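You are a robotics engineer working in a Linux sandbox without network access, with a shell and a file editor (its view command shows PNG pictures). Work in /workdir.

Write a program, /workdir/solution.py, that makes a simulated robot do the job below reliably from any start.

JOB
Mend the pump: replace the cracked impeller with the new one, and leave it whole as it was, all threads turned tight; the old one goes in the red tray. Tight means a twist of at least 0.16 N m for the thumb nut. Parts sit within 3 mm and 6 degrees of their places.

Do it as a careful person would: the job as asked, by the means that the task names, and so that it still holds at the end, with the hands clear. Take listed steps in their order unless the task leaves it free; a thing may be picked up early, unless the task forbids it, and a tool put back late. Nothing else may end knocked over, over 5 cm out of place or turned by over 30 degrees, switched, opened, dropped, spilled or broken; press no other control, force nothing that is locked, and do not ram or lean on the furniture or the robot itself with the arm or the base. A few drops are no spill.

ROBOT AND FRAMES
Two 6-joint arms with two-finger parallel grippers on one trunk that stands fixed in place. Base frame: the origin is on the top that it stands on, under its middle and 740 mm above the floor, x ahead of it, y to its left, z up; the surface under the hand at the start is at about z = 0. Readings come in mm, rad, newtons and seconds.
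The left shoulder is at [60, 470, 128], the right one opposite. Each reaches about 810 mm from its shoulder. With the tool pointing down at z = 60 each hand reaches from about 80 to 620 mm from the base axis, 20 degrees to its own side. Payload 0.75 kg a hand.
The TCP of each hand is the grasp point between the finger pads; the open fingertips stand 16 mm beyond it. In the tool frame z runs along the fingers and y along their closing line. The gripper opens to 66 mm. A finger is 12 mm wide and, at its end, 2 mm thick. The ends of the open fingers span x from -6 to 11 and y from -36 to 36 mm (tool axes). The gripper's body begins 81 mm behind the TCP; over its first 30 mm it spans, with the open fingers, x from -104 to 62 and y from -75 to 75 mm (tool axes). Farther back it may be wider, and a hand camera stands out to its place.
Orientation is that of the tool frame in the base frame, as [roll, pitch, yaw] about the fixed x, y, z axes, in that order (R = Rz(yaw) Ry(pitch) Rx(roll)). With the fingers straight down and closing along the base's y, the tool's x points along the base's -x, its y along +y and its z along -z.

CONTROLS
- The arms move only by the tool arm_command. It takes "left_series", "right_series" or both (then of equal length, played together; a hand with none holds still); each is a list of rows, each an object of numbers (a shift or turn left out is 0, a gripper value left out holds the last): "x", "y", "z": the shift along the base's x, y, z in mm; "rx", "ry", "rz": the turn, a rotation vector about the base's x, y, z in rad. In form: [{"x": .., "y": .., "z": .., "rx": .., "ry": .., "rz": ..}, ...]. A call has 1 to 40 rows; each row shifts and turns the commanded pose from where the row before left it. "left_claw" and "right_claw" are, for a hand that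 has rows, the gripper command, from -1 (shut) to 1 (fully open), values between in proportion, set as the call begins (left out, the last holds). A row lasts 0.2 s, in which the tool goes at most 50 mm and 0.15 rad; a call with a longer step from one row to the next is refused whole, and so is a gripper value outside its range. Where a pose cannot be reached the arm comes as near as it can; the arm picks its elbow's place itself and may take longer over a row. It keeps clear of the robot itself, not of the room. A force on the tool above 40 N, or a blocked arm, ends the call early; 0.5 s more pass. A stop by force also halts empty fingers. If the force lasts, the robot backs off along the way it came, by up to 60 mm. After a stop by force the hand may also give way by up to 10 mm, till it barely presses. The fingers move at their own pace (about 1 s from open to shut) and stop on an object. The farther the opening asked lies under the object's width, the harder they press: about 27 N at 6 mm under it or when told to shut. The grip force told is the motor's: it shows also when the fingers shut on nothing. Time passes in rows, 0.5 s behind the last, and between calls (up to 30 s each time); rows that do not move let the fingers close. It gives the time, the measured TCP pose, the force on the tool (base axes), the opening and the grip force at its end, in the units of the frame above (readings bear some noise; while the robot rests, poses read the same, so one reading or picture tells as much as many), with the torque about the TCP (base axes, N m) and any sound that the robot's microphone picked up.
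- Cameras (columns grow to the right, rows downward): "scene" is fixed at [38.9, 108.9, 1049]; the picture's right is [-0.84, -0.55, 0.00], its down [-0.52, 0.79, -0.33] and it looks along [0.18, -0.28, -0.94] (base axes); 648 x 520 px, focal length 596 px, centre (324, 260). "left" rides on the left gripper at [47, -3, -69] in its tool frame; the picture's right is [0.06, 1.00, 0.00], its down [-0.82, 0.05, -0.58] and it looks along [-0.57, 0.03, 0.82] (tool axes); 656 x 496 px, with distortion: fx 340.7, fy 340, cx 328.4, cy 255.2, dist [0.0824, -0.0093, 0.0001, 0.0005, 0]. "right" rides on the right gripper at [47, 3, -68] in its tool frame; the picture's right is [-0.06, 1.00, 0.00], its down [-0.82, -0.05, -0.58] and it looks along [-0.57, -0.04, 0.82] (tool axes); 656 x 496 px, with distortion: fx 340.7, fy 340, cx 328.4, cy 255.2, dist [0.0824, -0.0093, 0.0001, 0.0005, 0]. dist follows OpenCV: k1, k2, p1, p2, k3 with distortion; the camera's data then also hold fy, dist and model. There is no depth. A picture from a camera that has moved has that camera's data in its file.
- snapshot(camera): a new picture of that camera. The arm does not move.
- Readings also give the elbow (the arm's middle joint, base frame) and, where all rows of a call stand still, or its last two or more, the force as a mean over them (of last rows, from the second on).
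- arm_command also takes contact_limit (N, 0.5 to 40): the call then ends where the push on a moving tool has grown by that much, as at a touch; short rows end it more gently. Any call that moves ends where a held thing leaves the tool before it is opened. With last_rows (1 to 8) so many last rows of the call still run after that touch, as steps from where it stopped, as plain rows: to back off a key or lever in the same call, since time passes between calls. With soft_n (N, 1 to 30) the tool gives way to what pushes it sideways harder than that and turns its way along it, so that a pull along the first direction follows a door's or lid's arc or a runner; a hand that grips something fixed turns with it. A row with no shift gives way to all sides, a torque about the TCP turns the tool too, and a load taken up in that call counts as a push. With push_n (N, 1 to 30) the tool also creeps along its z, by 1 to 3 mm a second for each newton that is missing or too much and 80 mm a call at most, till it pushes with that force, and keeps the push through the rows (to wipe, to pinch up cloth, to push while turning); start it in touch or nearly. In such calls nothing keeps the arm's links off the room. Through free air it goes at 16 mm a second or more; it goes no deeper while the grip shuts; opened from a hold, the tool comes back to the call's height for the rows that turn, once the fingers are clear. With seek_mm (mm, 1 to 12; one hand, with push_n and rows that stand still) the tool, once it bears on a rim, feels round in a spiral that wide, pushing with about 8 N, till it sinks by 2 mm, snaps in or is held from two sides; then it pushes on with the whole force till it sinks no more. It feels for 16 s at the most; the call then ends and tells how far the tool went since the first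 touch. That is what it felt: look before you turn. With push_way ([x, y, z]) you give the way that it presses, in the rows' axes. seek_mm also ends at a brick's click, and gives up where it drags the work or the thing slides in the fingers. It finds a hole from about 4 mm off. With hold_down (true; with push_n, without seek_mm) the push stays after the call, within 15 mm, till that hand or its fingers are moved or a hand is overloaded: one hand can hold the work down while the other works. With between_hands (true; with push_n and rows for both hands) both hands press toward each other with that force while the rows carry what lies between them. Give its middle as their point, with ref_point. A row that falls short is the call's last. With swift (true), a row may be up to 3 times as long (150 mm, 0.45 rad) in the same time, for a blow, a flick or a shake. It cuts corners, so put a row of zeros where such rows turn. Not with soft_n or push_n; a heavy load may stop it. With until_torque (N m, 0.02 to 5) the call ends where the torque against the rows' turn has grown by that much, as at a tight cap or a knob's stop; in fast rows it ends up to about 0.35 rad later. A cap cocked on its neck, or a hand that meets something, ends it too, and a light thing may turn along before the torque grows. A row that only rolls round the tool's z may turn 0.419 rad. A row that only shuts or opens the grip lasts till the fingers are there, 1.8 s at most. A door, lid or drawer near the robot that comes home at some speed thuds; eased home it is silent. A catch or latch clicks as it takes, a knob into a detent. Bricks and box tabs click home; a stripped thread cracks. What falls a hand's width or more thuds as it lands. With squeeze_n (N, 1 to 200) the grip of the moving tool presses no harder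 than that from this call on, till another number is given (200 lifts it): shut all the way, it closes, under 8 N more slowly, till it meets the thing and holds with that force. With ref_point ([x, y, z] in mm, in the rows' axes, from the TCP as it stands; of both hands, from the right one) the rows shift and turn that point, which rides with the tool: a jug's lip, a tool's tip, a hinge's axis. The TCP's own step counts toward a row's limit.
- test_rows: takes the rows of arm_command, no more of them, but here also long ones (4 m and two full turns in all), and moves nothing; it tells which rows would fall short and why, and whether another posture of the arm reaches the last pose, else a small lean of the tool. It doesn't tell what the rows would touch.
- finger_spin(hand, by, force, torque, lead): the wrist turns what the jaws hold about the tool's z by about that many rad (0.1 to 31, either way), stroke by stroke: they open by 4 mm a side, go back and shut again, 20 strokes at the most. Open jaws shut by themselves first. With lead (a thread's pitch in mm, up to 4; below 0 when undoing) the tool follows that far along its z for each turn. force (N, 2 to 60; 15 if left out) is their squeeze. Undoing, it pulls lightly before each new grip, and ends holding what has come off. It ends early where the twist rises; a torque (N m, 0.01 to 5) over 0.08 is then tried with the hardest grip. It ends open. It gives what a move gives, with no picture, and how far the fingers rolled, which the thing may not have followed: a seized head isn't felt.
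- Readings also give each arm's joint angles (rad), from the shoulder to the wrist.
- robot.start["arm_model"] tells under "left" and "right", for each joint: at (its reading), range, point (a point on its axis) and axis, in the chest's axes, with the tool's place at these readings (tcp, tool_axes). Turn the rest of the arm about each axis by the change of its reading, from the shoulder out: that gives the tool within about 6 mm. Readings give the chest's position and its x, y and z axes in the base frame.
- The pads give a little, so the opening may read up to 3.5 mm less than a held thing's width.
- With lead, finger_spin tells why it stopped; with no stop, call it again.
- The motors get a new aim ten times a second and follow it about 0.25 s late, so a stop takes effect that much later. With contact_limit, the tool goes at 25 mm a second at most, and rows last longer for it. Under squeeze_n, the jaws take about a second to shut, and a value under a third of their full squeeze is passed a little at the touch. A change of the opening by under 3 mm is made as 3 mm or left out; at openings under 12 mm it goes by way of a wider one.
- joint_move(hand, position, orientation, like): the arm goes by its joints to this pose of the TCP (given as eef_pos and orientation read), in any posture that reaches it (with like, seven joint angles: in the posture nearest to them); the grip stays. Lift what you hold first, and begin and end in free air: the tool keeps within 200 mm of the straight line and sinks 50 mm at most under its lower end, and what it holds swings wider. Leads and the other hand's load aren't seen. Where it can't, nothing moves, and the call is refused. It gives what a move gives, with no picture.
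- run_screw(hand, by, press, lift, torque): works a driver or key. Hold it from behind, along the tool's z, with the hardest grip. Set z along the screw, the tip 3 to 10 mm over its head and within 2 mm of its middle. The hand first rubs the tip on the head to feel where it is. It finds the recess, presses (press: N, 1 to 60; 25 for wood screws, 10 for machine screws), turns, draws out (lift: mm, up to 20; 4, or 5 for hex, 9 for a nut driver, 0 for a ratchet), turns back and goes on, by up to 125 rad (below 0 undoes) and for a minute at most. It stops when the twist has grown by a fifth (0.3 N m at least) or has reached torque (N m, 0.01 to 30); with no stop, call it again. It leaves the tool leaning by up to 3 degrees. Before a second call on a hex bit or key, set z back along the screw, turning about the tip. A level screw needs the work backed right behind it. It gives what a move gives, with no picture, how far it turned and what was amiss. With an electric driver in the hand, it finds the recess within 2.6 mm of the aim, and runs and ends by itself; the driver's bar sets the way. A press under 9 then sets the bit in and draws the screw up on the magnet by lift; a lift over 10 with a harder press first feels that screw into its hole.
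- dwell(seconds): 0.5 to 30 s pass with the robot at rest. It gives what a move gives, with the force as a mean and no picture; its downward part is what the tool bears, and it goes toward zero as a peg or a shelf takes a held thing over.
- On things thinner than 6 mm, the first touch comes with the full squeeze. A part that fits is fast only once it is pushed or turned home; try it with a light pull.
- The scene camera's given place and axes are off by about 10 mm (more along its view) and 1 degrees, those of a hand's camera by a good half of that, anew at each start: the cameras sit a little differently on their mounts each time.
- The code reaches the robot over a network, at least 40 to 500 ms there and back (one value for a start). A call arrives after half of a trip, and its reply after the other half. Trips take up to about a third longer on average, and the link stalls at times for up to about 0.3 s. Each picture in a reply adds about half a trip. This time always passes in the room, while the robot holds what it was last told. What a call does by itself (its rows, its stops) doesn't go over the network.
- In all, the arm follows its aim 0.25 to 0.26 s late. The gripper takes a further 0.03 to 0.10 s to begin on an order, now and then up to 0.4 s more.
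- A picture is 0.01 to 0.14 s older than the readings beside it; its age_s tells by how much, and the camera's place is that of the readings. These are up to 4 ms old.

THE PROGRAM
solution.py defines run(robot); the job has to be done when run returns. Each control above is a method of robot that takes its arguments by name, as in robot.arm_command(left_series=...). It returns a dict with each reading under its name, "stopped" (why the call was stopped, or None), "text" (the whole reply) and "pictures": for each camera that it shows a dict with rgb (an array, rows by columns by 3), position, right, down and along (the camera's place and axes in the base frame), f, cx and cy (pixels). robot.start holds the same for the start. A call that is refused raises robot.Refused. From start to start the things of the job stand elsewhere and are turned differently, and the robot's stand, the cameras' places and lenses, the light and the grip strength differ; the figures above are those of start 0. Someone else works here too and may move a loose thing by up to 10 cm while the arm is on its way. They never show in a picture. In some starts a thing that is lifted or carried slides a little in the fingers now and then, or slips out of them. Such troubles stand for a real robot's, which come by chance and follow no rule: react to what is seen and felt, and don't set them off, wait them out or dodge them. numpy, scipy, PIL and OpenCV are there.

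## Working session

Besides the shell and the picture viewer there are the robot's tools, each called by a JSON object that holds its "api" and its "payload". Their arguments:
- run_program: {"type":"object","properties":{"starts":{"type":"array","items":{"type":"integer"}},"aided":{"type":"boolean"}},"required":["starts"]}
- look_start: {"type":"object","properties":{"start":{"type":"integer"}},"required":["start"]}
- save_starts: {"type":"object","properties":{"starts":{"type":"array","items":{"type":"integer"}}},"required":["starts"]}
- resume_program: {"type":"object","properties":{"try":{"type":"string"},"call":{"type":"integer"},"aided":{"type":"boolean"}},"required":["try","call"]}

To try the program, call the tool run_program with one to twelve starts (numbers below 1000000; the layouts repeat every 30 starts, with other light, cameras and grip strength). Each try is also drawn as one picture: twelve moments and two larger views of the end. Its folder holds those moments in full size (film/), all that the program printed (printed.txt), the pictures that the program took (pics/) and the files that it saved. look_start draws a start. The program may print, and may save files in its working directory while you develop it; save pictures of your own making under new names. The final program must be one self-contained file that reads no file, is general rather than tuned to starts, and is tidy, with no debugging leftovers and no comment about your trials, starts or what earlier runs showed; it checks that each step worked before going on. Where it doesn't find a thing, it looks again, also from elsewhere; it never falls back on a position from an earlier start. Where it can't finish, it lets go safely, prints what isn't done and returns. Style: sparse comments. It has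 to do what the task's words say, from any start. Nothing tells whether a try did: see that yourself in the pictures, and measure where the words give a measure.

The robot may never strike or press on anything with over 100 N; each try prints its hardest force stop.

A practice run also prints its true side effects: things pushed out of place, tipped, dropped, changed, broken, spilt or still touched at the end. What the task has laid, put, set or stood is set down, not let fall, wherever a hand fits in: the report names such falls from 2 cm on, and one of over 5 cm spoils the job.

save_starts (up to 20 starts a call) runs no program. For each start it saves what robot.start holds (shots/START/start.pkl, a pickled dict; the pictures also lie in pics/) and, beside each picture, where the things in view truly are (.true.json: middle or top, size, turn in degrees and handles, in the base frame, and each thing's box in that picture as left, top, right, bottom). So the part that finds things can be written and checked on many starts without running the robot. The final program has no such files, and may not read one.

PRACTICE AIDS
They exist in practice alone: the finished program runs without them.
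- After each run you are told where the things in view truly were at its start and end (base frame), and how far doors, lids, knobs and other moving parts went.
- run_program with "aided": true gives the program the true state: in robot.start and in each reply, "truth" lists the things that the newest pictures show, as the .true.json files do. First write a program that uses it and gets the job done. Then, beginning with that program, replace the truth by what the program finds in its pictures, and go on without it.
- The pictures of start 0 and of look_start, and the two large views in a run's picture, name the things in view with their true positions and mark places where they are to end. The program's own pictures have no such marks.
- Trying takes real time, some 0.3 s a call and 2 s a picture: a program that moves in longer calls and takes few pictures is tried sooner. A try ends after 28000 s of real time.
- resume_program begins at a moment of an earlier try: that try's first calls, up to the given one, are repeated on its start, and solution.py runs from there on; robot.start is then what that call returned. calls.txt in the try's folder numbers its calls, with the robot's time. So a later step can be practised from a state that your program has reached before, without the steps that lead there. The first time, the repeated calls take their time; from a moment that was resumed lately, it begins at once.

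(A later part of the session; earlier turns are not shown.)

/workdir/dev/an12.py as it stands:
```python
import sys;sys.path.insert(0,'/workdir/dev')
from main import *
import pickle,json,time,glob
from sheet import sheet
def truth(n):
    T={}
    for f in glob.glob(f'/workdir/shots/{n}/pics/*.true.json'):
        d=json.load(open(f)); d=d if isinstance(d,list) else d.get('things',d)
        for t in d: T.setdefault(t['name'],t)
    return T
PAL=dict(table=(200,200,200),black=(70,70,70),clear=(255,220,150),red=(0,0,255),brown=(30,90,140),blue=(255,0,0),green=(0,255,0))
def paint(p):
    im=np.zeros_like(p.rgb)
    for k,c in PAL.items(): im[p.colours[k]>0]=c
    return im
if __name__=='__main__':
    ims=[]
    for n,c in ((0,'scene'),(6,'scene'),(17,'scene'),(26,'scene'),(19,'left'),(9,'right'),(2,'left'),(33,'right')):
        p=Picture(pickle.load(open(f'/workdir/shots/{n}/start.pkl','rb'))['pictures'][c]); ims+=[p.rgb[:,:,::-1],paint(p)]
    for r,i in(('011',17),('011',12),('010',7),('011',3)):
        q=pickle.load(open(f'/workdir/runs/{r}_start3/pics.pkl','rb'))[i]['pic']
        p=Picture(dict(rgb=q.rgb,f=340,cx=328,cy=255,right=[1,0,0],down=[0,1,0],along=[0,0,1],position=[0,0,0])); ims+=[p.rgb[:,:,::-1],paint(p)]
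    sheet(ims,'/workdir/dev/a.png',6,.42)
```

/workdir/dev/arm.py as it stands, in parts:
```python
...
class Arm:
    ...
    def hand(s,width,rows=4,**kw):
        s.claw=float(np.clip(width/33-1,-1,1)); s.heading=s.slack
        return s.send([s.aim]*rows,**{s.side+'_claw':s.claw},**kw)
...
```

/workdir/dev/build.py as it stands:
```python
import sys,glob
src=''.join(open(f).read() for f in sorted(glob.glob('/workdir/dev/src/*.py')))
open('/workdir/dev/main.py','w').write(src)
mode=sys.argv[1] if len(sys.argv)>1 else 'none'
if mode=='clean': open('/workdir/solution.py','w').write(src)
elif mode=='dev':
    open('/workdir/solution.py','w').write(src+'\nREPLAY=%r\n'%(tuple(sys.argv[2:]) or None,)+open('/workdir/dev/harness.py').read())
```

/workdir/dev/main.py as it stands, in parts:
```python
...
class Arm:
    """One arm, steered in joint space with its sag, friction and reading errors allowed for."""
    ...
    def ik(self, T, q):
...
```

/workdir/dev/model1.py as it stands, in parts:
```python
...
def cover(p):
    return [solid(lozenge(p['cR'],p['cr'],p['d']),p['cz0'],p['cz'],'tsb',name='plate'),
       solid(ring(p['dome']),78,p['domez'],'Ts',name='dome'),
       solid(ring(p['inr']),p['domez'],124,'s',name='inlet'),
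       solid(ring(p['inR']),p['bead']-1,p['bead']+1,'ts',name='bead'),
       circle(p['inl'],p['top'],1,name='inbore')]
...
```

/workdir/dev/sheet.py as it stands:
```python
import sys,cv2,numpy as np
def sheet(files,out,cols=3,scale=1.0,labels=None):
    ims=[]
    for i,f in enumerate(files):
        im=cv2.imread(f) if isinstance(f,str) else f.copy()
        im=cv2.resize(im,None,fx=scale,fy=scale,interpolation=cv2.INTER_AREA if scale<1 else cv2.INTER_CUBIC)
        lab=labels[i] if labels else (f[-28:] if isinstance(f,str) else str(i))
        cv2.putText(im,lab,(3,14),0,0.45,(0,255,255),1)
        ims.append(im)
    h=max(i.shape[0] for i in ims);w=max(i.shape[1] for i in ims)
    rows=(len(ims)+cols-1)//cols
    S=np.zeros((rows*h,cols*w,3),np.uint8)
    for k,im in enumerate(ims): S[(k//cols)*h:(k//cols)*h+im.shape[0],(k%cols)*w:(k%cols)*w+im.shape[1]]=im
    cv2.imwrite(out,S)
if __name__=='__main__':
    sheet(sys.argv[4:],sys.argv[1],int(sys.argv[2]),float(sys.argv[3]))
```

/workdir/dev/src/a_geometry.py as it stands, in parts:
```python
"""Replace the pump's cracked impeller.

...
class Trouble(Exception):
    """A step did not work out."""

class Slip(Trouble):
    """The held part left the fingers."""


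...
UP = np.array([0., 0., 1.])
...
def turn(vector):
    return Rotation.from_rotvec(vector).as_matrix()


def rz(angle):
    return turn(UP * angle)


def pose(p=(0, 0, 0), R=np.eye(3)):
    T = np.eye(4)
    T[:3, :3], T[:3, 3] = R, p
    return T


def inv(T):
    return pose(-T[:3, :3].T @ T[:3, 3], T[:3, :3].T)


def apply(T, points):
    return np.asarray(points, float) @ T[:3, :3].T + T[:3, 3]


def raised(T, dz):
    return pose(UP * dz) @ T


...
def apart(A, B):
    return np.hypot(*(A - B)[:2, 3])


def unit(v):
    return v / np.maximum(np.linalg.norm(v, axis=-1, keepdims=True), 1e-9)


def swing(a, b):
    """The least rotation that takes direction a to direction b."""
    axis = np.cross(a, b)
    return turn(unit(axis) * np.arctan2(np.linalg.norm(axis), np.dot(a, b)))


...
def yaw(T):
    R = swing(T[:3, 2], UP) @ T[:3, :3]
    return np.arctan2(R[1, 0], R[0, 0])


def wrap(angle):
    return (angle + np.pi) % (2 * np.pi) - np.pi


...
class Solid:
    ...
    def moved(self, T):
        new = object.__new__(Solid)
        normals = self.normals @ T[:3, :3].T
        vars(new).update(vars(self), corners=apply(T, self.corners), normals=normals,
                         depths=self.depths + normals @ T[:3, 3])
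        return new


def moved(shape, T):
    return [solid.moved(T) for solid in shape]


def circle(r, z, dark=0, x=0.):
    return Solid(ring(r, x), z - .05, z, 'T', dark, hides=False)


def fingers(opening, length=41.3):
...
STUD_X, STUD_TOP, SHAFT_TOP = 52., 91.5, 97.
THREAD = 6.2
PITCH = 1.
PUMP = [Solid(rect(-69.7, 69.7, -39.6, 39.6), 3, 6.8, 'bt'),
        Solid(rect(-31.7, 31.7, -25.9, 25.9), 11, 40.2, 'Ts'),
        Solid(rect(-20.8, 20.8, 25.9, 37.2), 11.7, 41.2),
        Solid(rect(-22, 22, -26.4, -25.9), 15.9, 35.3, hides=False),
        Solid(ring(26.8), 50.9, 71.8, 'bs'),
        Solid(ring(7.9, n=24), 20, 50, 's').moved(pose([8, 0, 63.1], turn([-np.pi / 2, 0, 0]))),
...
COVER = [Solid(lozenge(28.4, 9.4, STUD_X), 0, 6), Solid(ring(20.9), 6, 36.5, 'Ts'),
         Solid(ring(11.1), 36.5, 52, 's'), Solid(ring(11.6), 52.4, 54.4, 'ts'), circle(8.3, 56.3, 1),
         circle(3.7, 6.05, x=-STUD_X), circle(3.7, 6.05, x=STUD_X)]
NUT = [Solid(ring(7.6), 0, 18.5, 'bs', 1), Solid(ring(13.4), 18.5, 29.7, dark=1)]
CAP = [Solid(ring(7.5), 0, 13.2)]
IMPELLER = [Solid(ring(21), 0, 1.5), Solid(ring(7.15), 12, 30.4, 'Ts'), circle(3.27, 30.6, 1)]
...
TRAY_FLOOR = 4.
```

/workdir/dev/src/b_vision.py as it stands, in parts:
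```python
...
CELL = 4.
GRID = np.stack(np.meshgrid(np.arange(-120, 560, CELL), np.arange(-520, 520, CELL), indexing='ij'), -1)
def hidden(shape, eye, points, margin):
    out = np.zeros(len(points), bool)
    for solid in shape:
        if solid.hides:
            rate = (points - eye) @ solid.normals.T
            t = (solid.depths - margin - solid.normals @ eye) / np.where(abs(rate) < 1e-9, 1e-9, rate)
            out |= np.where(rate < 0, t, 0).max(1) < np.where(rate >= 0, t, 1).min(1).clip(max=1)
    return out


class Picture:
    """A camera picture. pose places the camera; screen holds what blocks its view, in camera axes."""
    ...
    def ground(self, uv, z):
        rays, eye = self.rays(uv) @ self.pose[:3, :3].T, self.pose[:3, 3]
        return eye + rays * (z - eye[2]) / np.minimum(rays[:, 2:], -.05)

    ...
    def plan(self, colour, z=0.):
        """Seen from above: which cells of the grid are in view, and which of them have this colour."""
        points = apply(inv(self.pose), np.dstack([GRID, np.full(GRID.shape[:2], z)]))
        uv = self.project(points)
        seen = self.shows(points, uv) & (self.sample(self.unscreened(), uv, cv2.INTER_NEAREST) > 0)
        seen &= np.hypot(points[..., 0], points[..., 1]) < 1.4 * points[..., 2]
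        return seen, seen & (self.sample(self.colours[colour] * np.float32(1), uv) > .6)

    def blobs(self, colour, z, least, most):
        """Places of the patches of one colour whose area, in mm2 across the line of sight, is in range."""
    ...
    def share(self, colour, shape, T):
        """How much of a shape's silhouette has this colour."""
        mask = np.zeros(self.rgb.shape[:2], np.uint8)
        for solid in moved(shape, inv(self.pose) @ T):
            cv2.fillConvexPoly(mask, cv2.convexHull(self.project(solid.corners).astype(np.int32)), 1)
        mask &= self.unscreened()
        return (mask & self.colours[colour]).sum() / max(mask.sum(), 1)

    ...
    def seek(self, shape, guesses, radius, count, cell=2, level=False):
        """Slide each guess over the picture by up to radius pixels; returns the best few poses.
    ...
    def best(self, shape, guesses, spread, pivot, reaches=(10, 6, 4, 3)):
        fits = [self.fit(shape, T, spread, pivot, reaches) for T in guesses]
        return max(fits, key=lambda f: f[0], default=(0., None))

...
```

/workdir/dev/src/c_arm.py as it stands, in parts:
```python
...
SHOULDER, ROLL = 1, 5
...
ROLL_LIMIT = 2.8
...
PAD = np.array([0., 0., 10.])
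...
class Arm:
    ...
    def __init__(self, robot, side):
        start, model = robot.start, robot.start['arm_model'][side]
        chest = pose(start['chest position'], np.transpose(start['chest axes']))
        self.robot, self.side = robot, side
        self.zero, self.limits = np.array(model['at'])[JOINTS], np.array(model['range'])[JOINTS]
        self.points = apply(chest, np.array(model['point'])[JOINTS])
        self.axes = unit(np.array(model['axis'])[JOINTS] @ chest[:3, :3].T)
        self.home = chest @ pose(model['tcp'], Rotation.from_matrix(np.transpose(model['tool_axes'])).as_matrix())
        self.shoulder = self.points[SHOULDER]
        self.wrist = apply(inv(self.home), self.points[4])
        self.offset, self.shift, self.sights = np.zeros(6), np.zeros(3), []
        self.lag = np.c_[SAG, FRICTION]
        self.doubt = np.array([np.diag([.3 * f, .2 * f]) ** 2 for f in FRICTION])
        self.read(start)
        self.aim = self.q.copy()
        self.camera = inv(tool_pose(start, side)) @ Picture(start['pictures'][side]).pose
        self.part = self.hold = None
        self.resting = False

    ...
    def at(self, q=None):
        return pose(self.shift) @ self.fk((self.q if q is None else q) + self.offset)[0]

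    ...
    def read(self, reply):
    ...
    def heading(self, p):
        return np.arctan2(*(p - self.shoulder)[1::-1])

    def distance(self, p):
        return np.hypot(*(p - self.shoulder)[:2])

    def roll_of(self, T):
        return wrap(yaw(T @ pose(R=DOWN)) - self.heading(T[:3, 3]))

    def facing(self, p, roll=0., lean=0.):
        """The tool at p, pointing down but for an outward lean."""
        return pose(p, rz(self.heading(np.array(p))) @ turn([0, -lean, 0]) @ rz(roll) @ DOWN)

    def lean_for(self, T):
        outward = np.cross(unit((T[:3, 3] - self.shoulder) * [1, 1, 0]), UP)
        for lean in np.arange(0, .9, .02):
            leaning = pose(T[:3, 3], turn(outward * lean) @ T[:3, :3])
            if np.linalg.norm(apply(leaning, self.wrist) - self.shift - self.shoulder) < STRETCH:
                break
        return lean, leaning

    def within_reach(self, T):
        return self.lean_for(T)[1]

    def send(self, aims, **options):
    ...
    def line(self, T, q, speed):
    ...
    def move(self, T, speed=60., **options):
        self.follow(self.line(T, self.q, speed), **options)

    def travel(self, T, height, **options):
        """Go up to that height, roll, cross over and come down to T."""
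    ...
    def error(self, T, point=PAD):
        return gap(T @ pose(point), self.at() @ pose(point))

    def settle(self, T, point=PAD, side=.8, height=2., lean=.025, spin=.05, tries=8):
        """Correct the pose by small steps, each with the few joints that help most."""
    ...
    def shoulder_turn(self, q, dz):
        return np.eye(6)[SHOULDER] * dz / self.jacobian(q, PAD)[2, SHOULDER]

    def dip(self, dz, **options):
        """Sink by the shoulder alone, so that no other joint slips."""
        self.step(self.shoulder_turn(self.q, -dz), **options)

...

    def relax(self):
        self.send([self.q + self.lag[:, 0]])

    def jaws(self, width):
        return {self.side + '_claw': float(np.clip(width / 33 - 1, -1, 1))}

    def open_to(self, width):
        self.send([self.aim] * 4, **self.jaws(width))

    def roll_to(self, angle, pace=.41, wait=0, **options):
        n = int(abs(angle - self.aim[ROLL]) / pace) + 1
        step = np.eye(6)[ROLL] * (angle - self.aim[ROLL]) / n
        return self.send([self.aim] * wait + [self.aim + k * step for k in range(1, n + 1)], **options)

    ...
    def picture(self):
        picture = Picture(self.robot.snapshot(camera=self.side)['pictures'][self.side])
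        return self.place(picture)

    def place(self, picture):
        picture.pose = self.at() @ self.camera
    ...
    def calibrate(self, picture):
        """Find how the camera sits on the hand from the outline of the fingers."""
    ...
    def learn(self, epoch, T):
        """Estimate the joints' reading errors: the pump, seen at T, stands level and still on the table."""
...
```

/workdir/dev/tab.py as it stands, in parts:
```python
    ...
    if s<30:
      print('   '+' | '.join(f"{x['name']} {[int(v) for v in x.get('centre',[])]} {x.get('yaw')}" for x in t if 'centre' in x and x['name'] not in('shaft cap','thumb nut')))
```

```bash
cd /workdir && df -h . | tail -1; ls runs/014_start15/pics | head; cat runs/014_start15/pics/*.json | head -c 700; echo; python dev/build.py && cat > dev/an13.py <<'E'
import sys;sys.path.insert(0,'/workdir/dev')
from an12 import *
class Fake:
    def __init__(s,n): s.start=pickle.load(open(f'/workdir/shots/{n}/start.pkl','rb'))
if __name__=='__main__':
    r=Fake(0); L,R=Arm(r,'left'),Arm(r,'right')
    print(np.degrees(L.limits).round(),L.wrist,L.points.round(), np.linalg.norm(L.points[2]-L.points[1]),np.linalg.norm(L.points[4]-L.points[2]))
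    q0=np.radians([10,-34,115,0,100,0])
    for n in range(30):
        T=truth(n)
        if not all(k in T for k in('pump cover','new impeller','red tray')): print(n,'missing',T.keys()); continue
        c=np.array(T['pump cover']['centre']); s=np.array(T['new impeller']['centre']); t=np.array(T['red tray'].get('centre',T['red tray'].get('top')))
        out=[]
        for p in (s,t):
            a=min((L,R),key=lambda a:a.distance(p))
            lean=a.lean_for(a.facing([c[0],c[1],139]))[0]
            try:
                q=a.ik(a.facing([230,a.shoulder[1]*.6,200]),q0); q=a.line(a.facing([p[0],p[1],39],0,lean),q,200)[-1]; ok=np.degrees(q).round()
            except Trouble as e: ok=e
            out.append('%s dpump %d lean %.2f dtray %d %s'%(a.side,a.distance(c),lean,a.distance(p),ok))
        print(n,*out,sep=' | ')
E
python dev/an13.py
```

```text
/dev/vda        252G  2.9G   79G   4% /
000_left.json
000_left.png
000_right.json
000_right.png
000_scene.json
000_scene.png
003_scene.json
003_scene.png
060_right.json
060_right.png
{"position": [227.6, 314.1, 432.8], "right": [-0.0593, 0.9982, 0.0059], "down": [0.8195, 0.0452, 0.5712], "along": [0.57, 0.0387, -0.8208], "f": 340.7, "cx": 328.4, "cy": 255.2, "fy": 340.0, "dist": [0.0824, -0.0093, 0.0001, 0.0005, 0], "model": "radial", "age_s": 0.044}{"position": [349.0, -468.4, 272.3], "right": [0.0573, 0.9984, -0.0037], "down": [0.8226, -0.045, 0.5668], "along": [0.5658, -0.0354, -0.8239], "f": 340.7, "cx": 328.4, "cy": 255.2, "fy": 340.0, "dist": [0.0824, -0.0093, 0.0001, 0.0005, 0], "model": "radial", "age_s": 0.03}{"position": [36.2, -349.2, 1039.5], "right": [0.9178, -0.3969, 0.0], "down": [-0.3672, -0.8492, -0.3795], "along": [0.1506, 0.3483, -0.9252], "f": 645.2, 
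[[-175.  175.]
 [-104.   70.]
 [   2.  178.]
 [-175.  175.]
 [-105.  126.]
 [-175.  175.]] [-1.03007437e-01 -2.31843857e-02 -1.99726335e+02] [[ 60. 470.  80.]
 [ 60. 470. 128.]
 [188. 288. 338.]
 [297. 133. 401.]
 [352.  55. 432.]
 [351.  56. 327.]] 305.94513875383865 299.9571018981054
0 | left dpump 498 lean 0.00 dtray 305 [ 53.   2. 126.  -0.  52.  -0.] | right dpump 465 lean 0.00 dtray 282 [ 56.  -2. 131.   0.  51.  -0.]
1 | left dpump 458 lean 0.00 dtray 203 [ 88. -16. 146.  -0.  50.  -0.] | right dpump 492 lean 0.00 dtray 325 [ 84.   5. 122.   0.  53.  -0.]
2 | right dpump 461 lean 0.00 dtray 215 [ 80. -14. 144.   0.  50.  -0.] | left dpump 517 lean 0.00 dtray 307 [ 76.   2. 126.  -0.  52.  -0.]
3 | left dpump 438 lean 0.00 dtray 238 [ 52.  -9. 140.  -0.  50.  -0.] | right dpump 544 lean 0.06 dtray 271 [ 66.  -5. 136.   0.  46.  -0.]
4 | left dpump 424 lean 0.00 dtray 233 [ 50. -10. 141.  -0.  49.  -0.] | right dpump 532 lean 0.00 dtray 322 [ 57.   5. 123.   0.  52.  -0.]
5 | left dpump 441 lean 0.00 dtray 223 [ 37. -12. 143.  -0.  49.  -0.] | right dpump 573 lean 0.20 dtray 324 [ 49.  -1. 131.   0.  38.  -0.]
6 | left dpump 437 lean 0.00 dtray 212 [ 56. -14. 145.  -0.  50.  -0.] | right dpump 510 lean 0.00 dtray 321 [ 57.   5. 123.   0.  52.  -0.]
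7 | left dpump 441 lean 0.00 dtray 262 [ 66.  -5. 135.  -0.  50.  -0.] | right dpump 515 lean 0.00 dtray 243 [ 59.  -8. 139.   0.  50.  -0.]
8 | left dpump 493 lean 0.00 dtray 186 [ 47. -19. 149.  -0.  50.  -0.] | right dpump 515 lean 0.00 dtray 325 [ 62.   5. 122.   0.  53.  -0.]
9 | left dpump 538 lean 0.02 dtray 271 [ 77.  -4. 134.  -0.  49.  -0.] | right dpump 413 lean 0.00 dtray 216 [ 68. -13. 144.   0.  50.  -0.]
10 | left dpump 556 lean 0.12 dtray 239 [ 82. -13. 144.  -0.  42.  -0.] | right dpump 434 lean 0.00 dtray 195 [ 85. -18. 148.   0.  50.  -0.]
11 | left dpump 417 lean 0.00 dtray 242 [ 54.  -8. 139.  -0.  50.  -0.] | right dpump 576 lean 0.22 dtray 296 [ 61.  -6. 137.   0.  36.  -0.]
12 | left dpump 378 lean 0.00 dtray 207 [ 43. -15. 146.  -0.  50.  -0.] | right dpump 583 lean 0.24 dtray 330 [ 71.  -1. 131.   0.  36.  -0.]
13 | left dpump 466 lean 0.00 dtray 234 [ 83. -10. 140.  -0.  49.  -0.] | right dpump 495 lean 0.00 dtray 280 [ 87.  -2. 132.   0.  50.  -0.]
14 | left dpump 520 lean 0.00 dtray 262 [ 55.  -5. 135.  -0.  50.  -0.] | right dpump 476 lean 0.00 dtray 243 [ 57.  -8. 139.   0.  50.  -0.]
15 | left dpump 386 lean 0.00 dtray 210 [ 47. -15. 145.  -0.  50.  -0.] | right dpump 561 lean 0.14 dtray 347 [ 67.   5. 124.   0.  44.  -0.]
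16 | left dpump 480 lean 0.00 dtray 235 [ 59. -10. 140.  -0.  49.  -0.] | right dpump 507 lean 0.00 dtray 269 [ 58.  -4. 134.   0.  50.  -0.]
17 | left dpump 460 lean 0.00 dtray 263 [ 54.  -5. 135.  -0.  50.  -0.] | right dpump 561 lean 0.14 dtray 299 [ 60.  -3. 133.   0.  42.  -0.]
18 | left dpump 392 lean 0.00 dtray 233 [ 53. -10. 141.  -0.  49.  -0.] | right dpump 578 lean 0.22 dtray 282 [ 64.  -8. 140.   0.  36.  -0.]
19 | left dpump 434 lean 0.00 dtray 280 [ 45.  -2. 131.  -0.  50.  -0.] | right dpump 533 lean 0.00 dtray 307 [ 51.   2. 126.   0.  52.  -0.]
20 | left dpump 533 lean 0.00 dtray 289 [ 69.  -0. 130.  -0.  51.  -0.] | right dpump 434 lean 0.00 dtray 254 [ 77.  -6. 137.   0.  50.  -0.]
21 | left dpump 466 lean 0.00 dtray 243 [ 50.  -8. 139.  -0.  50.  -0.] | right dpump 546 lean 0.06 dtray 313 [ 54.   2. 127.   0.  48.  -0.]
22 | left dpump 388 lean 0.00 dtray 224 [ 37. -12. 142.  -0.  49.  -0.] | right dpump 572 lean 0.20 dtray 331 [ 52.   1. 129.   0.  39.  -0.]
23 | right dpump 421 lean 0.00 dtray 188 [ 79. -19. 149.   0.  50.  -0.] | left dpump 561 lean 0.14 dtray 314 [ 89.  -1. 130.  -0.  42.  -0.]
24 | left dpump 393 lean 0.00 dtray 224 [ 58. -12. 142.  -0.  49.  -0.] | right dpump 570 lean 0.18 dtray 298 [ 56.  -4. 135.   0.  39.  -0.]
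25 | left dpump 494 lean 0.00 dtray 303 [ 46.   2. 127.  -0.  51.  -0.] | right dpump 565 lean 0.16 dtray 401 [ 57.  13. 112.   0.  46.  -0.]
26 | left dpump 518 lean 0.00 dtray 227 [ 88. -11. 142.  -0.  49.  -0.] | right dpump 442 lean 0.00 dtray 214 [ 84. -14. 144.   0.  50.  -0.]
27 | left dpump 382 lean 0.00 dtray 243 [ 50.  -8. 139.  -0.  50.  -0.] | right dpump 582 lean 0.24 dtray 300 [ 68.  -6. 137.   0.  35.  -0.]
28 | left dpump 477 lean 0.00 dtray 223 [ 57. -12. 143.  -0.  49.  -0.] | right dpump 578 lean 0.22 dtray 325 [ 69.  -1. 132.   0.  37.  -0.]
29 | right dpump 475 lean 0.00 dtray 175 [ 82. -22. 151.   0.  51.  -0.] | left dpump 497 lean 0.00 dtray 242 [ 87.  -9. 139.  -0.  50.  -0.]
```

```bash
cd /workdir && cat > dev/src/d_job.py <<'E'


# ---------------------------------------------------------------- the job

STILL = 1e-3
HOVER = 7.
TIGHT = .32


class Part:
    """A part of the pump. While fitted it stands rise mm over its seat; while loose it is at T."""

    def __init__(self, name, shape, colour, seat, pin, grip, width, fitted=True):
        self.name, self.shape, self.colour, self.seat = name, shape, colour, pose(seat)
        self.pin, self.grip, self.width = pin, grip, width
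        corners = np.concatenate([solid.corners for solid in shape])
        self.height, self.radius = corners[:, 2].max(), np.hypot(*corners[:, :2].T).max()
        self.fitted, self.rise, self.T, self.floor = fitted, 0., None, 0.


class Job:
    def __init__(self, robot):
        self.robot = robot
        self.arms = [Arm(robot, side) for side in ('left', 'right')]
        self.nuts = [Part('thumb nut', NUT, 'black', [x, 0, 78], STUD_TOP, 33, 25.3) for x in (-STUD_X, STUD_X)]
        self.cover = Part('cover', COVER, 'clear', [0, 0, 72], STUD_TOP, 57, 20.9)
        self.cap = Part('shaft cap', CAP, 'green', [0, 0, 89], SHAFT_TOP, 19, 13.6)
        self.old = Part('cracked impeller', IMPELLER, 'brown', [0, 0, 57.5], SHAFT_TOP, 35, 12.8)
        self.new = Part('new impeller', IMPELLER, 'blue', [0, 0, 57.5], SHAFT_TOP, 35, 12.8, fitted=False)
        self.new.floor = TRAY_FLOOR
        self.parts = [*self.nuts, self.cover, self.cap, self.old, self.new]
        self.todo = [('take off', part) for part in (*self.nuts, self.cover, self.cap)] + [('discard', self.old)]
        self.todo += [('fit', part) for part in (self.new, self.cap, self.cover, *self.nuts)]
        self.todo += [('tighten', nut) for nut in self.nuts]
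        self.pump = self.tray = self.spares = None
        self.free = np.zeros(GRID.shape[:2])
        self.scene_shift, self.epoch = np.zeros(3), 0

    # ---- looking

    def assembly(self, without=None):
        shape = list(PUMP)
        for part in [*self.nuts, self.cover] if self.cover.fitted else self.parts:
            if part.fitted and part is not without:
                shape += moved(part.shape, raised(part.seat, part.rise))
        return shape

    def top(self):
        return max(solid.corners[:, 2].max() for solid in self.assembly())

    def place(self, part):
        return self.pump @ raised(part.seat, part.rise) if part.fitted else part.T

    def scene(self):
        for arm in self.arms:
            arm.rest()
        picture = Picture(self.robot.snapshot(camera='scene')['pictures']['scene'])
        picture.pose = pose(self.scene_shift) @ picture.pose
        return picture

    def chart(self, picture, weight):
        seen, table = picture.plan('table')
        self.free = np.clip(self.free + weight * np.where(table, 1, -1. * seen), -2, 2)

    def spot_pump(self, picture, places, radius):
        guesses = [pose([*p, 0], rz(a)) for p in places for a in np.radians(np.arange(0, 360, 12))]
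        guesses = picture.seek(self.assembly(), guesses, radius, 8, level=True)
        score, T = picture.best(self.assembly(), guesses, (10, 10, 10, .03, .03, .15), pose(UP * 60))
        if score > .35:
            guesses = [T, T @ pose(R=rz(np.pi))]
            score, T = picture.best(self.assembly(), guesses, (10, 10, 20, .04, .04, .15), pose(UP * 60))
        return T if score > .5 else None

    def find_pump(self, arm):
        """Look for the pump from high up, first where it is thought to be."""
        views = [(150, 0), (150, 120), (150, -120), (280, 0)]
        for view in views if self.pump is None else [self.pump[:2, 3]] + views:
            view = np.array([*view, 260.])
            view -= 40 * unit((view - arm.shoulder) * [1, 1, 0])
            arm.travel(arm.within_reach(arm.facing(view)), 260)
            picture = arm.picture()
            arm.calibrate(picture)
            T = self.spot_pump(picture, picture.ground([picture.centre + [0, 60]], 60)[:, :2], 240)
            if T is not None:
                self.epoch += 1
                self.pump = T
                return self.look(arm, picture=picture)
        raise Trouble('the pump is not to be seen')

    def survey(self):
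        scene = self.scene()
        spotted = self.pump = self.spot_pump(scene, [(210, 10)], 130)
        known = None
        for arm in sorted(self.arms, key=lambda a: a.distance(spotted[:3, 3]) if spotted is not None else 0):
            arm.calibrate(arm.picture())
            self.clear_for(arm)
            pictures = [self.find_pump(arm)]
            for roll in (1.2, -1.2):
                view = arm.facing(self.pump[:3, 3] + UP * 185, roll)
                arm.travel(arm.within_reach(self.off_pole(view)), 0)
                picture = arm.picture()
                arm.calibrate(picture)
                pictures.append(self.look(arm, picture=picture))
            if known is None:
                known = self.pump
            else:
                arm.shift = arm.shift + (known - self.pump)[:3, 3] * [1, 1, 0]
                self.pump = pose(arm.shift) @ self.pump
            for picture in pictures:
                picture.pose = arm.at(picture.joints) @ arm.camera
                self.chart(picture, .6)
        if spotted is not None:
            self.scene_shift = (known - spotted)[:3, 3]
            scene.pose = pose(self.scene_shift) @ scene.pose
        self.chart(scene, 1)
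        score, tray = scene.tray()
        self.tray = tray if score > 1.2 else None
        self.new.T = next(iter(self.candidates(scene, self.new)), None)

    def look(self, arm, focus=None, picture=None):
        """Measure the pump, and any part in the hand, with the hand camera."""
        picture = picture or arm.picture()
        if arm.part:
            self.check_hold(arm, picture)
        shape, pivot = self.assembly(), pose(UP * 80) if focus is None else raised(focus.seat, 15)
        for radius, turns, count in ((40, [0], 2), (200, np.arange(-.6, .61, .15), 6)):
            guesses = picture.seek(shape, [self.pump @ pose(R=rz(a)) for a in turns], radius, count, level=count > 2)
            score, T = picture.best(shape, [self.pump] + guesses, (6, 6, 6, .04, .04, .1), pivot, (12, 8, 5, 3, 3))
            if score > .5:
                break
        else:
            raise Trouble('the pump is not where it was')
        seen = inv(arm.at()) @ T
        arm.learn(self.epoch, T)
        self.pump = arm.at() @ seen
        return arm.place(picture)

    def measure(self, picture, part, rises):
        """How high a part stands over its seat, or None if it is not on the pump."""
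        guesses = [self.pump @ raised(part.seat, rise) for rise in rises]
        rest = blank(moved(self.assembly(part), inv(raised(part.seat, np.mean(rises)))))
        score, T = picture.best(part.shape + rest, guesses, (.6, .6, 3, .003, .003, .01), pose(), (8, 4, 3))
        if score > .5:
            return (inv(self.pump @ part.seat) @ T)[2, 3]

    def check_hold(self, arm, picture):
        """Measure how the held part sits between the fingers."""
        part, tool = arm.part, arm.at()
        if abs(arm.opening - part.width) > 4:
            raise Slip(f'the {part.name} is not in the fingers')
        picture.screen = moved(fingers(arm.opening, 64.), inv(arm.camera))
        pad = tool @ pose(PAD)
        guesses = [pad @ pose([x, 0, z], turn([0, a, 0])) @ inv(pose(PAD)) @ arm.hold
                   for x, z, a in ((0, 0, 0), (0, 4, 0), (3, 0, 0), (-3, 0, 0), (0, 0, .15), (0, 0, -.15))]
        pivot = inv(arm.hold) @ pose(PAD)
        score, T = picture.best(part.shape, guesses, (3, .7, 3, .01, .03, .03), pivot, (8, 5, 3, 3))
        if score > .5:
            arm.hold = inv(tool) @ T
        arm.place(picture)

    def candidates(self, picture, part):
        area = part.radius * max(part.radius, part.height / 2)
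        places = picture.blobs(part.colour, part.floor + part.height / 3, .4 * area, 8 * area)
        places = [p for p in places if 20 < p[0] < 450 and abs(p[1]) < 420 and np.hypot(*(p - self.pump[:3, 3])[:2]) > 60]
        last = part.T if part.T is not None else pose([150, 0, 0])
        return sorted((pose([*p[:2], part.floor], last[:3, :3]) for p in places), key=lambda T: apart(T, last))

    def locate(self, arm, part, radius=60):
        """Measure a loose part with the hand camera; tells whether it was found."""
        picture = arm.picture()
        last = pose([*part.T[:2, 3], part.floor], rz(yaw(part.T)))
        turns = np.arange(-.6, .61, .15) if part is self.cover else [0]
        others = [other.T for other in self.parts if other is not part and not other.fitted and other.T is not None]
        for starts in ([last], self.candidates(picture, part)[:4]):
            fits = []
            guesses = [T @ pose(R=rz(a)) for T in starts for a in turns]
            for guess in starts + picture.seek(part.shape, guesses, radius, 2 * len(starts) + 1, level=True):
                spread = (6, 6, 2.5, .008, .008, .1 if part is self.cover else STILL)
                score, T = picture.fit(part.shape, guess, spread, pose(UP * part.height / 2))
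                if score > .55 and picture.share(part.colour, part.shape, T) > .3 \
                        and all(apart(T, other) > 18 for other in others):
                    fits.append((score, T))
            if fits:
                part.T = max(fits, key=lambda fit: fit[0])[1]
                return True
        return False

    def search(self, arm, part):
        """Look for a loose part from higher up, then with the scene camera, then all over the table."""
        def seen_near(p):
            view = np.array([*p[:2], 170.])
            view -= 40 * unit((view - arm.shoulder) * [1, 1, 0])
            part.T = pose([*p[:2], part.floor], np.eye(3) if part.T is None else part.T[:3, :3])
            arm.travel(arm.within_reach(self.off_pole(arm.facing(view))), 170)
            return self.locate(arm, part)

        if part.T is not None and seen_near(part.T[:3, 3]):
            return
        for T in self.candidates(self.scene(), part)[:3]:
            if arm.distance(T[:3, 3]) < 600 and seen_near(T[:3, 3]):
                return
        side = np.sign(arm.shoulder[1])
        for x, y in ((130, 260), (290, 260), (290, 110), (130, 110), (150, -30), (290, -30)):
            if seen_near([x, side * y]):
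                return
        raise Trouble(f'the {part.name} is not to be seen')

    def free_spot(self, arm, part):
        """A bare place on the table with room for the hand."""
        free = cv2.morphologyEx(np.uint8(self.free > 0), cv2.MORPH_CLOSE, np.ones((3, 3), np.uint8))
        room = cv2.distanceTransform(free, cv2.DIST_L2, 5) * CELL

        def far(T):
            return np.linalg.norm(GRID - T[:2, 3], axis=2)

        room = np.minimum.reduce([room, far(self.pump) - 90, far(pose()) - 95, GRID[..., 0] - 30] +
                                 [far(T) - 95 for T in (self.tray, self.new.T) if T is not None])
        room -= part.radius / 2
        for other in self.parts:
            if other is not part and not other.fitted and other.T is not None:
                room = np.minimum(room, far(other.T) - other.radius - part.radius)
        reach = far(pose(arm.shoulder))
        score = np.minimum(room, 55) - .06 * far(self.pump) - .15 * np.maximum(GRID[..., 0] - 300, 0)
        score[(reach < 200) | (reach > 510) | (room < 15)] = -np.inf
        if score.max() == -np.inf:
            raise Trouble(f'there is no room for the {part.name}')
        return pose([*GRID[np.unravel_index(score.argmax(), score.shape)], 0])

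    # ---- handling

    def clear_for(self, arm):
        for other in self.arms:
            if other is not arm:
                other.rest()

    def nearest(self, T):
        return min(self.arms, key=lambda arm: arm.distance(T[:3, 3]))

    @staticmethod
    def off_pole(T):
        p = T[:3, 3]
        return pose(unit(p * [1, 1, 0]) * max(140 - np.hypot(*p[:2]), 0)) @ T

    def cruise(self, arm):
        return self.top() + 14 + (arm.part.grip if arm.part else 18)

    def grip_pose(self, arm, part, roll, lean=0.):
        return arm.facing(apply(self.place(part), UP * part.grip) - PAD, roll, lean) @ pose(-PAD)

    def cover_roll(self, arm, T, near):
        """The roll at which the fingers close along the cover's length."""
        roll = yaw(T) + np.pi / 2 - arm.heading(T[:3, 3])
        return near + wrap(2 * (roll - near)) / 2

    def holding(self, arm, T, roll=None):
        """The tool pose that stands the held part upright at T; given a roll, turned as that needs."""
        tool = pose(T[:3, 3], rz(yaw(T))) @ inv(arm.hold)
        if roll is None:
            return tool
        return pose(T[:3, 3], rz(yaw(T) + roll - arm.roll_of(tool))) @ inv(arm.hold)

    def sight(self, arm, part):
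        if not part.fitted:
            if not self.locate(arm, part):
                raise Lost(f'the {part.name} is not where it was')
        else:
            rise = self.measure(self.look(arm, part), part, [part.rise])
            if rise is not None:
                part.rise += .6 * (rise - part.rise)

    def approach(self, arm, part, roll=0., lean=0.):
        """Bring the open fingers round a part."""
        def goal():
            turned = self.cover_roll(arm, self.place(part), roll) if part is self.cover else roll
            return self.grip_pose(arm, part, turned, lean)

        width = part.width + (12 if part.fitted else 20)
        arm.travel(arm.within_reach(raised(goal(), 45)), self.cruise(arm), **arm.jaws(width))
        for _ in range(3):
            self.sight(arm, part)
            if np.hypot(*arm.error(arm.within_reach(raised(goal(), 45)))[:2]) < 12:
                break
            arm.travel(arm.within_reach(raised(goal(), 45)), 0)
        arm.move(raised(goal(), 24))
        arm.settle(raised(goal(), 24), side=2.5, height=5, tries=2)
        arm.move(goal(), 45)
        for _ in range(3):
            self.sight(arm, part)
            miss = arm.error(goal())
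            arm.settle(goal(), side=1., lean=.02)
            if np.linalg.norm(miss[:3]) < 4:
                return arm.relax()
        raise Trouble(f'the hand does not get round the {part.name}')

    def grip(self, arm, part):
        arm.open_to(0)
        self.epoch += part.fitted
        if abs(arm.opening - part.width) > 3:
            raise Trouble(f'the fingers missed the {part.name}')
        self.claim(arm, part)

    def claim(self, arm, part):
        T = self.place(part)
        hold = inv(arm.at()) @ pose(T[:3, 3], rz(yaw(T)))
        hold[:3, :3] = swing(hold[:3, 2], unit(hold[:3, 2] * [1, 0, 1])) @ hold[:3, :3]
        hold[1, 3] = 0
        arm.part, arm.hold = part, hold

    def lift(self, arm, part):
        """Draw the gripped part straight up and make sure that it came along."""
        fitted, part.T = part.fitted, self.place(part)
        rise = part.pin + HOVER - part.T[2, 3] if fitted else 25
        part.fitted = False
        arm.move(raised(arm.at(), rise), 35, free=not fitted)
        if fitted:
            self.epoch += 1
            self.look(arm, part)
        else:
            self.check_hold(arm, arm.picture())

    def take(self, arm, part):
        if arm.part is part:
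            return
        self.clear_for(arm)
        if part.fitted and part in self.nuts:
            self.unscrew(arm, part)
        else:
            hover = arm.facing([*self.pump[:2, 3], part.pin + HOVER + part.grip])
            lean = arm.lean_for(hover)[0] * (part not in (self.cover, *self.nuts))
            roll = 0.
            if part is self.cover and not part.fitted:
                there = self.cover_roll(arm, self.pump, 0.)
                roll = wrap(there + yaw(part.T) - yaw(self.pump) - arm.heading(part.T[:3, 3])
                            + arm.heading(self.pump[:3, 3]))
                roll -= np.pi * np.sign(roll) * (abs(roll) > 2.4)
            self.approach(arm, part, roll, lean)
            self.grip(arm, part)
        self.lift(arm, part)

    def release(self, arm):
        part, arm.part = arm.part, None
        part.T = arm.at() @ arm.hold
        arm.relax(rows=4, **arm.jaws(part.width + 14))

    def set_down(self, arm, spot):
        part = arm.part
        roll = np.clip(arm.q[ROLL], -1.6, 1.6) if part is self.cover else 0.
        arm.travel(self.holding(arm, raised(spot, 22), roll), self.cruise(arm))
        self.check_hold(arm, arm.picture())
        arm.move(self.holding(arm, raised(spot, 8), roll))
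        touch = arm.push + 3.5
        arm.move(self.holding(arm, raised(spot, -1), roll), 25, free=False)
        while arm.push < touch and (arm.at() @ arm.hold)[2, 3] > spot[2, 3] - 8:
            height = arm.at()[2, 3]
            arm.dip(2.5, free=False)
            if arm.at()[2, 3] > height - .3 and arm.push > touch - 2:
                break
        self.release(arm)
        part.floor = spot[2, 3]
        arm.move(raised(arm.at(), 35))
        if not self.locate(arm, part):
            raise Lost(f'the {part.name} does not stand where it was put')

    def park(self, arm):
        self.set_down(arm, self.free_spot(arm, arm.part))

    def find_tray(self, arm):
        side = np.sign(arm.shoulder[1])
        views = [(150, side * 220), (280, side * 220), (200, side * 90)]
        for view in views if self.tray is None else [self.tray[:2, 3]] + views:
            view = np.array([*view, 190.])
            view -= 70 * unit((view - arm.shoulder) * [1, 1, 0])
            arm.travel(arm.within_reach(arm.facing(view)), self.cruise(arm))
            score, tray = arm.picture().tray()
            if score > 1.2:
                self.tray = tray
                return
        raise Trouble('the red tray is not to be seen')

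    def insert(self, arm, part):
        """Lower the held part over its shaft or studs as far as it goes."""
        stop = THREAD if part in self.nuts else 0.
        roll = None if part is self.cover else 0.
        entry = part.pin - part.seat[2, 3]

        def goal(rise, aside=(0, 0, 0)):
            return self.holding(arm, self.pump @ pose(aside) @ raised(part.seat, rise), roll)

        def rise():
            return (inv(self.pump @ part.seat) @ arm.at() @ arm.hold)[2, 3]

        arm.travel(arm.within_reach(goal(entry + 25)), self.cruise(arm))
        for aside in ((0, 0, 0), (0, 0, 0), (1, 0, 0), (-1, 0, 0), (0, 1, 0), (0, -1, 0)):
            for _ in range(4):
                self.look(arm, part)
                poised, tip = arm.poised(goal(entry, aside), HOVER), arm.hold[:3, 3]
                miss = arm.error(poised, tip)
                if np.hypot(*miss[:2]) < .8 and abs(miss[2]) < 3 and abs(miss[3:]).max() < .025:
                    break
                if np.linalg.norm(miss[:3]) > 8:
                    arm.move(poised, 45)
                arm.settle(poised, tip, side=.5, height=2.5, lean=.02, spin=.01 if part is self.cover else .1)
            self.epoch += 1
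            touch, last = max(arm.push, 0) + 6, np.inf
            arm.dip(rise() - entry + 1, free=False)
            while rise() > max(entry - 8, stop) + 1 and arm.push < touch and rise() < last + 5:
                last = rise()
                arm.dip(min(3., rise() - stop), free=False)
            if rise() < entry - (1 if part is self.cap else 4):
                break
            arm.move(goal(entry + HOVER + 3), 35, free=False)
        else:
            raise Trouble(f'the {part.name} does not go on')
        if rise() > stop + 4 and part is not self.cap:
            arm.move(raised(arm.at(), stop - rise()), 25, free=False)
        self.press(arm, 28 if part is self.cap else 7, 14)
        part.fitted, part.rise = True, max(rise(), stop)

    def press(self, arm, force, most):
        for _ in range(most):
            if arm.push > force or arm.clicked:
                return
            arm.lean_on(1.5)

    # ---- threads

    def sweep(self, arm, nut):
        """The range of roll for strokes; next to the trunk the hand's long side must not face it."""
        p = self.place(nut)[:3, 3]
        if np.hypot(*(p - arm.shift)[:2]) > 130:
            return -ROLL_LIMIT, ROLL_LIMIT
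        inward = wrap(np.arctan2(-p[1], -p[0]) - arm.heading(p))
        return (inward + .7, ROLL_LIMIT) if inward < 0 else (-ROLL_LIMIT, inward - .7)

    def regrip(self, arm, nut, roll):
        arm.roll_to(roll, wait=2, **arm.jaws(nut.width + 10))
        self.epoch += 1
        self.sight(arm, nut)
        goal = self.grip_pose(arm, nut, arm.roll_of(arm.at()))
        miss = arm.error(goal)
        if np.linalg.norm(miss[:3]) > 8:
            raise Trouble('the pump has moved under the hand')
        if np.hypot(*miss[:2]) > 1.5 or abs(miss[2]) > 2.5 or abs(miss[3:5]).max() > .04:
            arm.settle(goal, side=1., spin=.5)
            arm.relax()

    def stroke(self, arm, nut, to, **options):
        start = arm.q[ROLL]
        reply = arm.roll_to(to, wait=2, **arm.jaws(nut.width - 7), **options)
        if abs(arm.opening - nut.width) > 3:
            raise Trouble('the fingers lost the thumb nut')
        nut.rise = np.clip(nut.rise + (arm.q[ROLL] - start) / (2 * np.pi) * PITCH, 0, THREAD)
        return reply

    def bear_down(self, arm):
        """Hold the pump to the table through the gripped nut, so that it does not turn along."""
        arm.open_to(0)
        self.press(arm, 13, 6)

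    def unscrew(self, arm, nut):
        low, high = self.sweep(arm, nut)
        self.approach(arm, nut, low)
        if nut.rise < 1:
            self.bear_down(arm)
            arm.roll_to(low + 1., pace=.12)
            arm.relax()
        for _ in range(int(100 / (high - low))):
            needed = (THREAD + .7 - nut.rise) / PITCH * 2 * np.pi
            last = needed < high - arm.q[ROLL]
            self.stroke(arm, nut, high)
            if last:
                return self.claim(arm, nut)
            self.regrip(arm, nut, low)
        raise Trouble('the thumb nut does not come off')

    def screw(self, arm, nut):
        """Turn a nut down until it is tight."""
        low, high = self.sweep(arm, nut)
        for _ in range(int(120 / (high - low))):
            self.regrip(arm, nut, high)
            if nut.rise > 1.5:
                self.stroke(arm, nut, low)
                continue
            self.bear_down(arm)
            if arm.roll_to(low + .9, pace=.14, until_torque=.1)['stopped'] or arm.twist > .12:
                self.press(arm, 13, 6)
                for _ in range(8):
                    if arm.twist > TIGHT:
                        nut.rise = 0.
                        return
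                    arm.roll_to(arm.aim[ROLL] - .1)
            nut.rise = max(nut.rise - (high - arm.q[ROLL]) / (2 * np.pi) * PITCH, 0)
            arm.relax()
        raise Trouble('the thumb nut does not get tight')

    # ---- steps

    def arm_for(self, action, part):
        for arm in self.arms:
            if arm.part is part:
                return arm
        if action == 'discard':
            return self.nearest(self.tray) if self.tray is not None else self.nearest(self.place(part))
        if part is self.new and not part.fitted:
            return self.nearest(part.T) if part.T is not None else self.arms[0]
        return self.nearest(self.pump @ part.seat)

    def take_off(self, arm, part):
        self.take(arm, part)
        self.park(arm)

    def discard(self, arm, part):
        self.take(arm, part)
        self.find_tray(arm)
        self.set_down(arm, raised(self.tray, TRAY_FLOOR))

    def fit(self, arm, part):
        if part.T is None:
            self.search(arm, part)
        self.take(arm, part)
        self.insert(arm, part)
        if part in self.nuts:
            arm.part = None
            self.stroke(arm, part, self.sweep(arm, part)[0])
            return self.screw(arm, part)
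        self.release(arm)
        arm.move(raised(arm.at(), 22), 45)
        rise = self.measure(self.look(arm, part), part, [0, 3, 6, 9])
        part.rise = rise or 0.
        if rise is None or rise > 2:
            raise Trouble(f'the {part.name} is not on its seat')

    def tighten(self, arm, nut):
        arm.relax(rows=4, **arm.jaws(nut.width + 10))

    def perform(self, action, part):
        arm = self.arm_for(action, part)
        getattr(self, action.replace(' ', '_'))(arm, part)
        if part in self.nuts and part.fitted:
            arm.relax(rows=4, **arm.jaws(part.width + 10))
            arm.move(raised(arm.at(), 30), 45)

    def work(self):
        if self.pump is None:
            self.survey()
        while self.todo:
            self.perform(*self.todo[0])
            del self.todo[0]
        for arm in self.arms:
            arm.rest()


def run(robot):
    job = Job(robot)
    try:
        job.work()
    except (Trouble, robot.Refused) as trouble:
        print(f'Stopped: {trouble}. Not done:', ', '.join(f'{action} the {part.name}' for action, part in job.todo))
E
python - <<'E'
import re
p='/workdir/dev/src/a_geometry.py'; s=open(p).read()
s=s.replace('''class Slip(Trouble):''','''class Lost(Trouble):
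    """A loose part is not where it was."""


class Slip(Trouble):''')
s=s.replace('''def circle(r,''','''def blank(shape):
    """The same shape without edges: it only hides what is behind it."""
    shape = moved(shape, pose())
    for solid in shape:
        solid.edges = solid.edges[:0]
    return shape


def circle(r,''')
open(p,'w').write(s)
p='/workdir/dev/src/c_arm.py'; s=open(p).read()
s=s.replace('''    def relax(self):
        self.send([self.q + self.lag[:, 0]])
''','''    def lean_on(self, dz):
        """Aim that much lower than the shoulder's friction needs, or than before."""
        down = self.shoulder_turn(self.q, -dz)
        slack = self.q[SHOULDER] + self.lag[SHOULDER] @ [1, np.sign(down[SHOULDER])] - self.aim[SHOULDER]
        down[SHOULDER] += slack * (slack * down[SHOULDER] > 0)
        self.send([self.aim + down / 2, self.aim + down])

    def relax(self, rows=1, **options):
        self.send([self.q + self.lag[:, 0]] * rows, **options)
''')
s=s.replace('''        return self.place(picture)

    def place''','''        picture.joints = self.q
        return self.place(picture)

    def place''')
open(p,'w').write(s)
p='/workdir/dev/src/b_vision.py'; s=open(p).read()
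s=s.replace('''        for solid in shape:
            front = solid.normals @ eye > solid.depths
''','''        for solid in (solid for solid in shape if len(solid.edges)):
            front = solid.normals @ eye > solid.depths
''')
open(p,'w').write(s)
E
python dev/build.py
cat > dev/an14.py <<'E'
import sys;sys.path.insert(0,'/workdir/dev')
from an13 import *
import time
for n in range(int(sys.argv[1]),int(sys.argv[2])):
    r=Fake(n); j=Job(r); T=truth(n); p=Picture(r.start['pictures']['scene']); t=time.time()
    j.pump=S=j.spot_pump(p,[(210,10)],130); t=time.time()-t
    c=np.array(T['pump cover']['centre'])*[1,1,0]
    s='%d %.1fs '%(n,t)
    if S is None: s+='NO PUMP'; j.pump=pose(c)
    else:
        s+='pump %s yaw %.0f sc %.2f'%((S[:3,3]-c).round(),np.degrees(wrap(yaw(S)-np.radians(T['drain pump']['yaw']))),p.fit(j.assembly(),S,[.01]*6,pose(),(3,))[0]); p.pose=pose(c-S[:3,3])@p.pose; j.pump=pose(c-S[:3,3])@S
    sc,tr=p.tray(); t=T['red tray']; s+=' | tray %.2f %s'%(sc,(tr[:2,3]-t.get('centre',t.get('top'))[:2]).round() if tr is not None else None)
    if 'new impeller' in T: s+=' | new %s'%[(x[:2,3]-T['new impeller']['centre'][:2]).round().tolist() for x in j.candidates(p,j.new)]
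    print(s,flush=True)
E
(python dev/an14.py 0 20 > /tmp/a1 2>&1 & python dev/an14.py 20 40 > /tmp/a2 2>&1; wait; cat /tmp/a1 /tmp/a2)
```

```text
0 0.5s pump [12. 20. 10.] yaw -0 sc 0.89 | tray 1.98 [1. 0.] | new []
1 0.5s pump [ 4. -8.  4.] yaw -1 sc 0.91 | tray 1.98 [-4. -2.] | new []
2 0.4s pump [-15. -12.  -8.] yaw -1 sc 0.91 | tray 1.97 [1. 0.] | new [[-2.0, 1.0]]
3 0.4s pump [-25.  -2.   7.] yaw -0 sc 0.90 | tray 1.97 [-1. -3.] | new [[-1.0, -1.0]]
4 0.5s pump [12.  8.  3.] yaw -1 sc 0.89 | tray 1.94 [-2. -2.] | new [[-0.0, 2.0]]
5 0.5s pump [-10.   2.   8.] yaw -1 sc 0.92 | tray 1.16 [-27.   3.] | new [[3.0, 1.0]]
6 0.4s pump [14.  6.  1.] yaw -1 sc 0.91 | tray 1.99 [-3. -4.] | new [[3.0, 0.0]]
7 0.4s pump [  5.  -1. -31.] yaw 0 sc 0.91 | tray 1.98 [0. 0.] | new []
8 0.5s pump [ -8.  -0. -13.] yaw -0 sc 0.83 | tray 1.99 [-5.  3.] | new [[2.0, 2.0]]
9 0.5s pump [ 5. -3.  4.] yaw 0 sc 0.88 | tray 1.93 [-1. -3.] | new [[-2.0, 0.0]]
10 0.4s pump [ -8. -31. -23.] yaw -1 sc 0.83 | tray 1.98 [-5.  3.] | new []
11 0.4s pump [-7. 14. -8.] yaw 1 sc 0.85 | tray 1.95 [0. 3.] | new [[-6.0, 1.0]]
12 0.4s pump [-8.  4.  5.] yaw -1 sc 0.91 | tray 1.95 [-3. -3.] | new [[-3.0, 1.0]]
13 0.5s pump [ -3. -11.   7.] yaw 1 sc 0.90 | tray 1.99 [ 2. -2.] | new []
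14 0.5s pump [ -1.   5. -39.] yaw 1 sc 0.87 | tray 1.98 [ 1. -3.] | new [[-7.0, -6.0]]
15 0.5s pump [ 9. 17. -7.] yaw 1 sc 0.88 | tray 1.95 [ 5. -2.] | new [[-3.0, -1.0]]
16 0.5s pump [ 14. -21. -15.] yaw -0 sc 0.89 | tray 1.94 [ 2. -3.] | new [[-6.0, -0.0]]
17 0.5s pump [-3. 26.  5.] yaw -0 sc 0.87 | tray 1.97 [-3. -5.] | new [[-2.0, -0.0]]
18 0.4s pump [ -2. -38.   6.] yaw -1 sc 0.89 | tray 2.00 [ 0. -4.] | new [[-0.0, -1.0]]
19 0.4s pump [ 11. -16. -14.] yaw -1 sc 0.92 | tray 1.98 [ 0. -2.] | new []
20 0.5s pump [-24.   4.  -7.] yaw -2 sc 0.86 | tray 1.99 [-6.  2.] | new []
21 0.4s pump [-11. -16.  -2.] yaw -0 sc 0.94 | tray 1.97 [-4.  0.] | new []
22 0.4s pump [-11. -22.  -8.] yaw -0 sc 0.93 | tray 1.98 [ 2. -1.] | new []
23 0.5s pump [ 1. -1. -2.] yaw 0 sc 0.93 | tray 1.98 [0. 0.] | new [[4.0, 1.0]]
24 0.4s pump [ 19.  16. -19.] yaw 1 sc 0.87 | tray 1.96 [3. 1.] | new [[-6.0, 5.0]]
25 0.5s pump [ 8.  6. -2.] yaw 0 sc 0.89 | tray 1.98 [ 1. -2.] | new [[-7.0, -0.0]]
26 0.4s pump [ 8. 35. -9.] yaw 2 sc 0.78 | tray 0.69 [3. 4.] | new [[-5.0, -4.0]]
27 0.4s pump [  2. -12. -21.] yaw 1 sc 0.88 | tray 1.96 [-2. -4.] | new [[-2.0, -6.0]]
28 0.4s pump [ 2. 24. -2.] yaw 2 sc 0.88 | tray 1.98 [ 1. -5.] | new [[-8.0, 2.0]]
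29 0.4s pump [15. -3.  8.] yaw -0 sc 0.93 | tray 1.92 [3. 0.] | new [[-2.0, -1.0]]
30 0.5s pump [ 21. -22.  -0.] yaw -1 sc 0.89 | tray 1.98 [-3.  0.] | new []
31 0.4s pump [ 7. 20. -0.] yaw 1 sc 0.89 | tray 1.94 [ 0. -2.] | new [[-6.0, -2.0]]
32 0.4s pump [-16.   2.   1.] yaw -1 sc 0.92 | tray 1.98 [1. 0.] | new []
33 0.4s pump [-10.  -1. -14.] yaw 0 sc 0.91 | tray 1.91 [ 3. -3.] | new []
34 0.4s pump [-10.   5.  13.] yaw -1 sc 0.92 | tray 1.94 [-2. -2.] | new [[1.0, 3.0]]
35 0.5s pump [  3. -10. -14.] yaw -0 sc 0.92 | tray 1.99 [ 1. -1.] | new [[-0.0, -2.0]]
36 0.4s pump [-4.  8. -9.] yaw -0 sc 0.92 | tray 1.96 [-3.  0.] | new [[-1.0, 5.0]]
37 0.4s pump [ -5.  -8. -19.] yaw -0 sc 0.89 | tray 1.94 [0. 0.] | new [[-1.0, 2.0]]
38 0.5s pump [ 3. 12.  7.] yaw 1 sc 0.92 | tray 1.97 [-1. -1.] | new [[-6.0, 2.0]]
39 0.4s pump [-15. -24.  -7.] yaw -2 sc 0.85 | tray 1.77 [-10.   1.] | new [[5.0, 7.0]]
```

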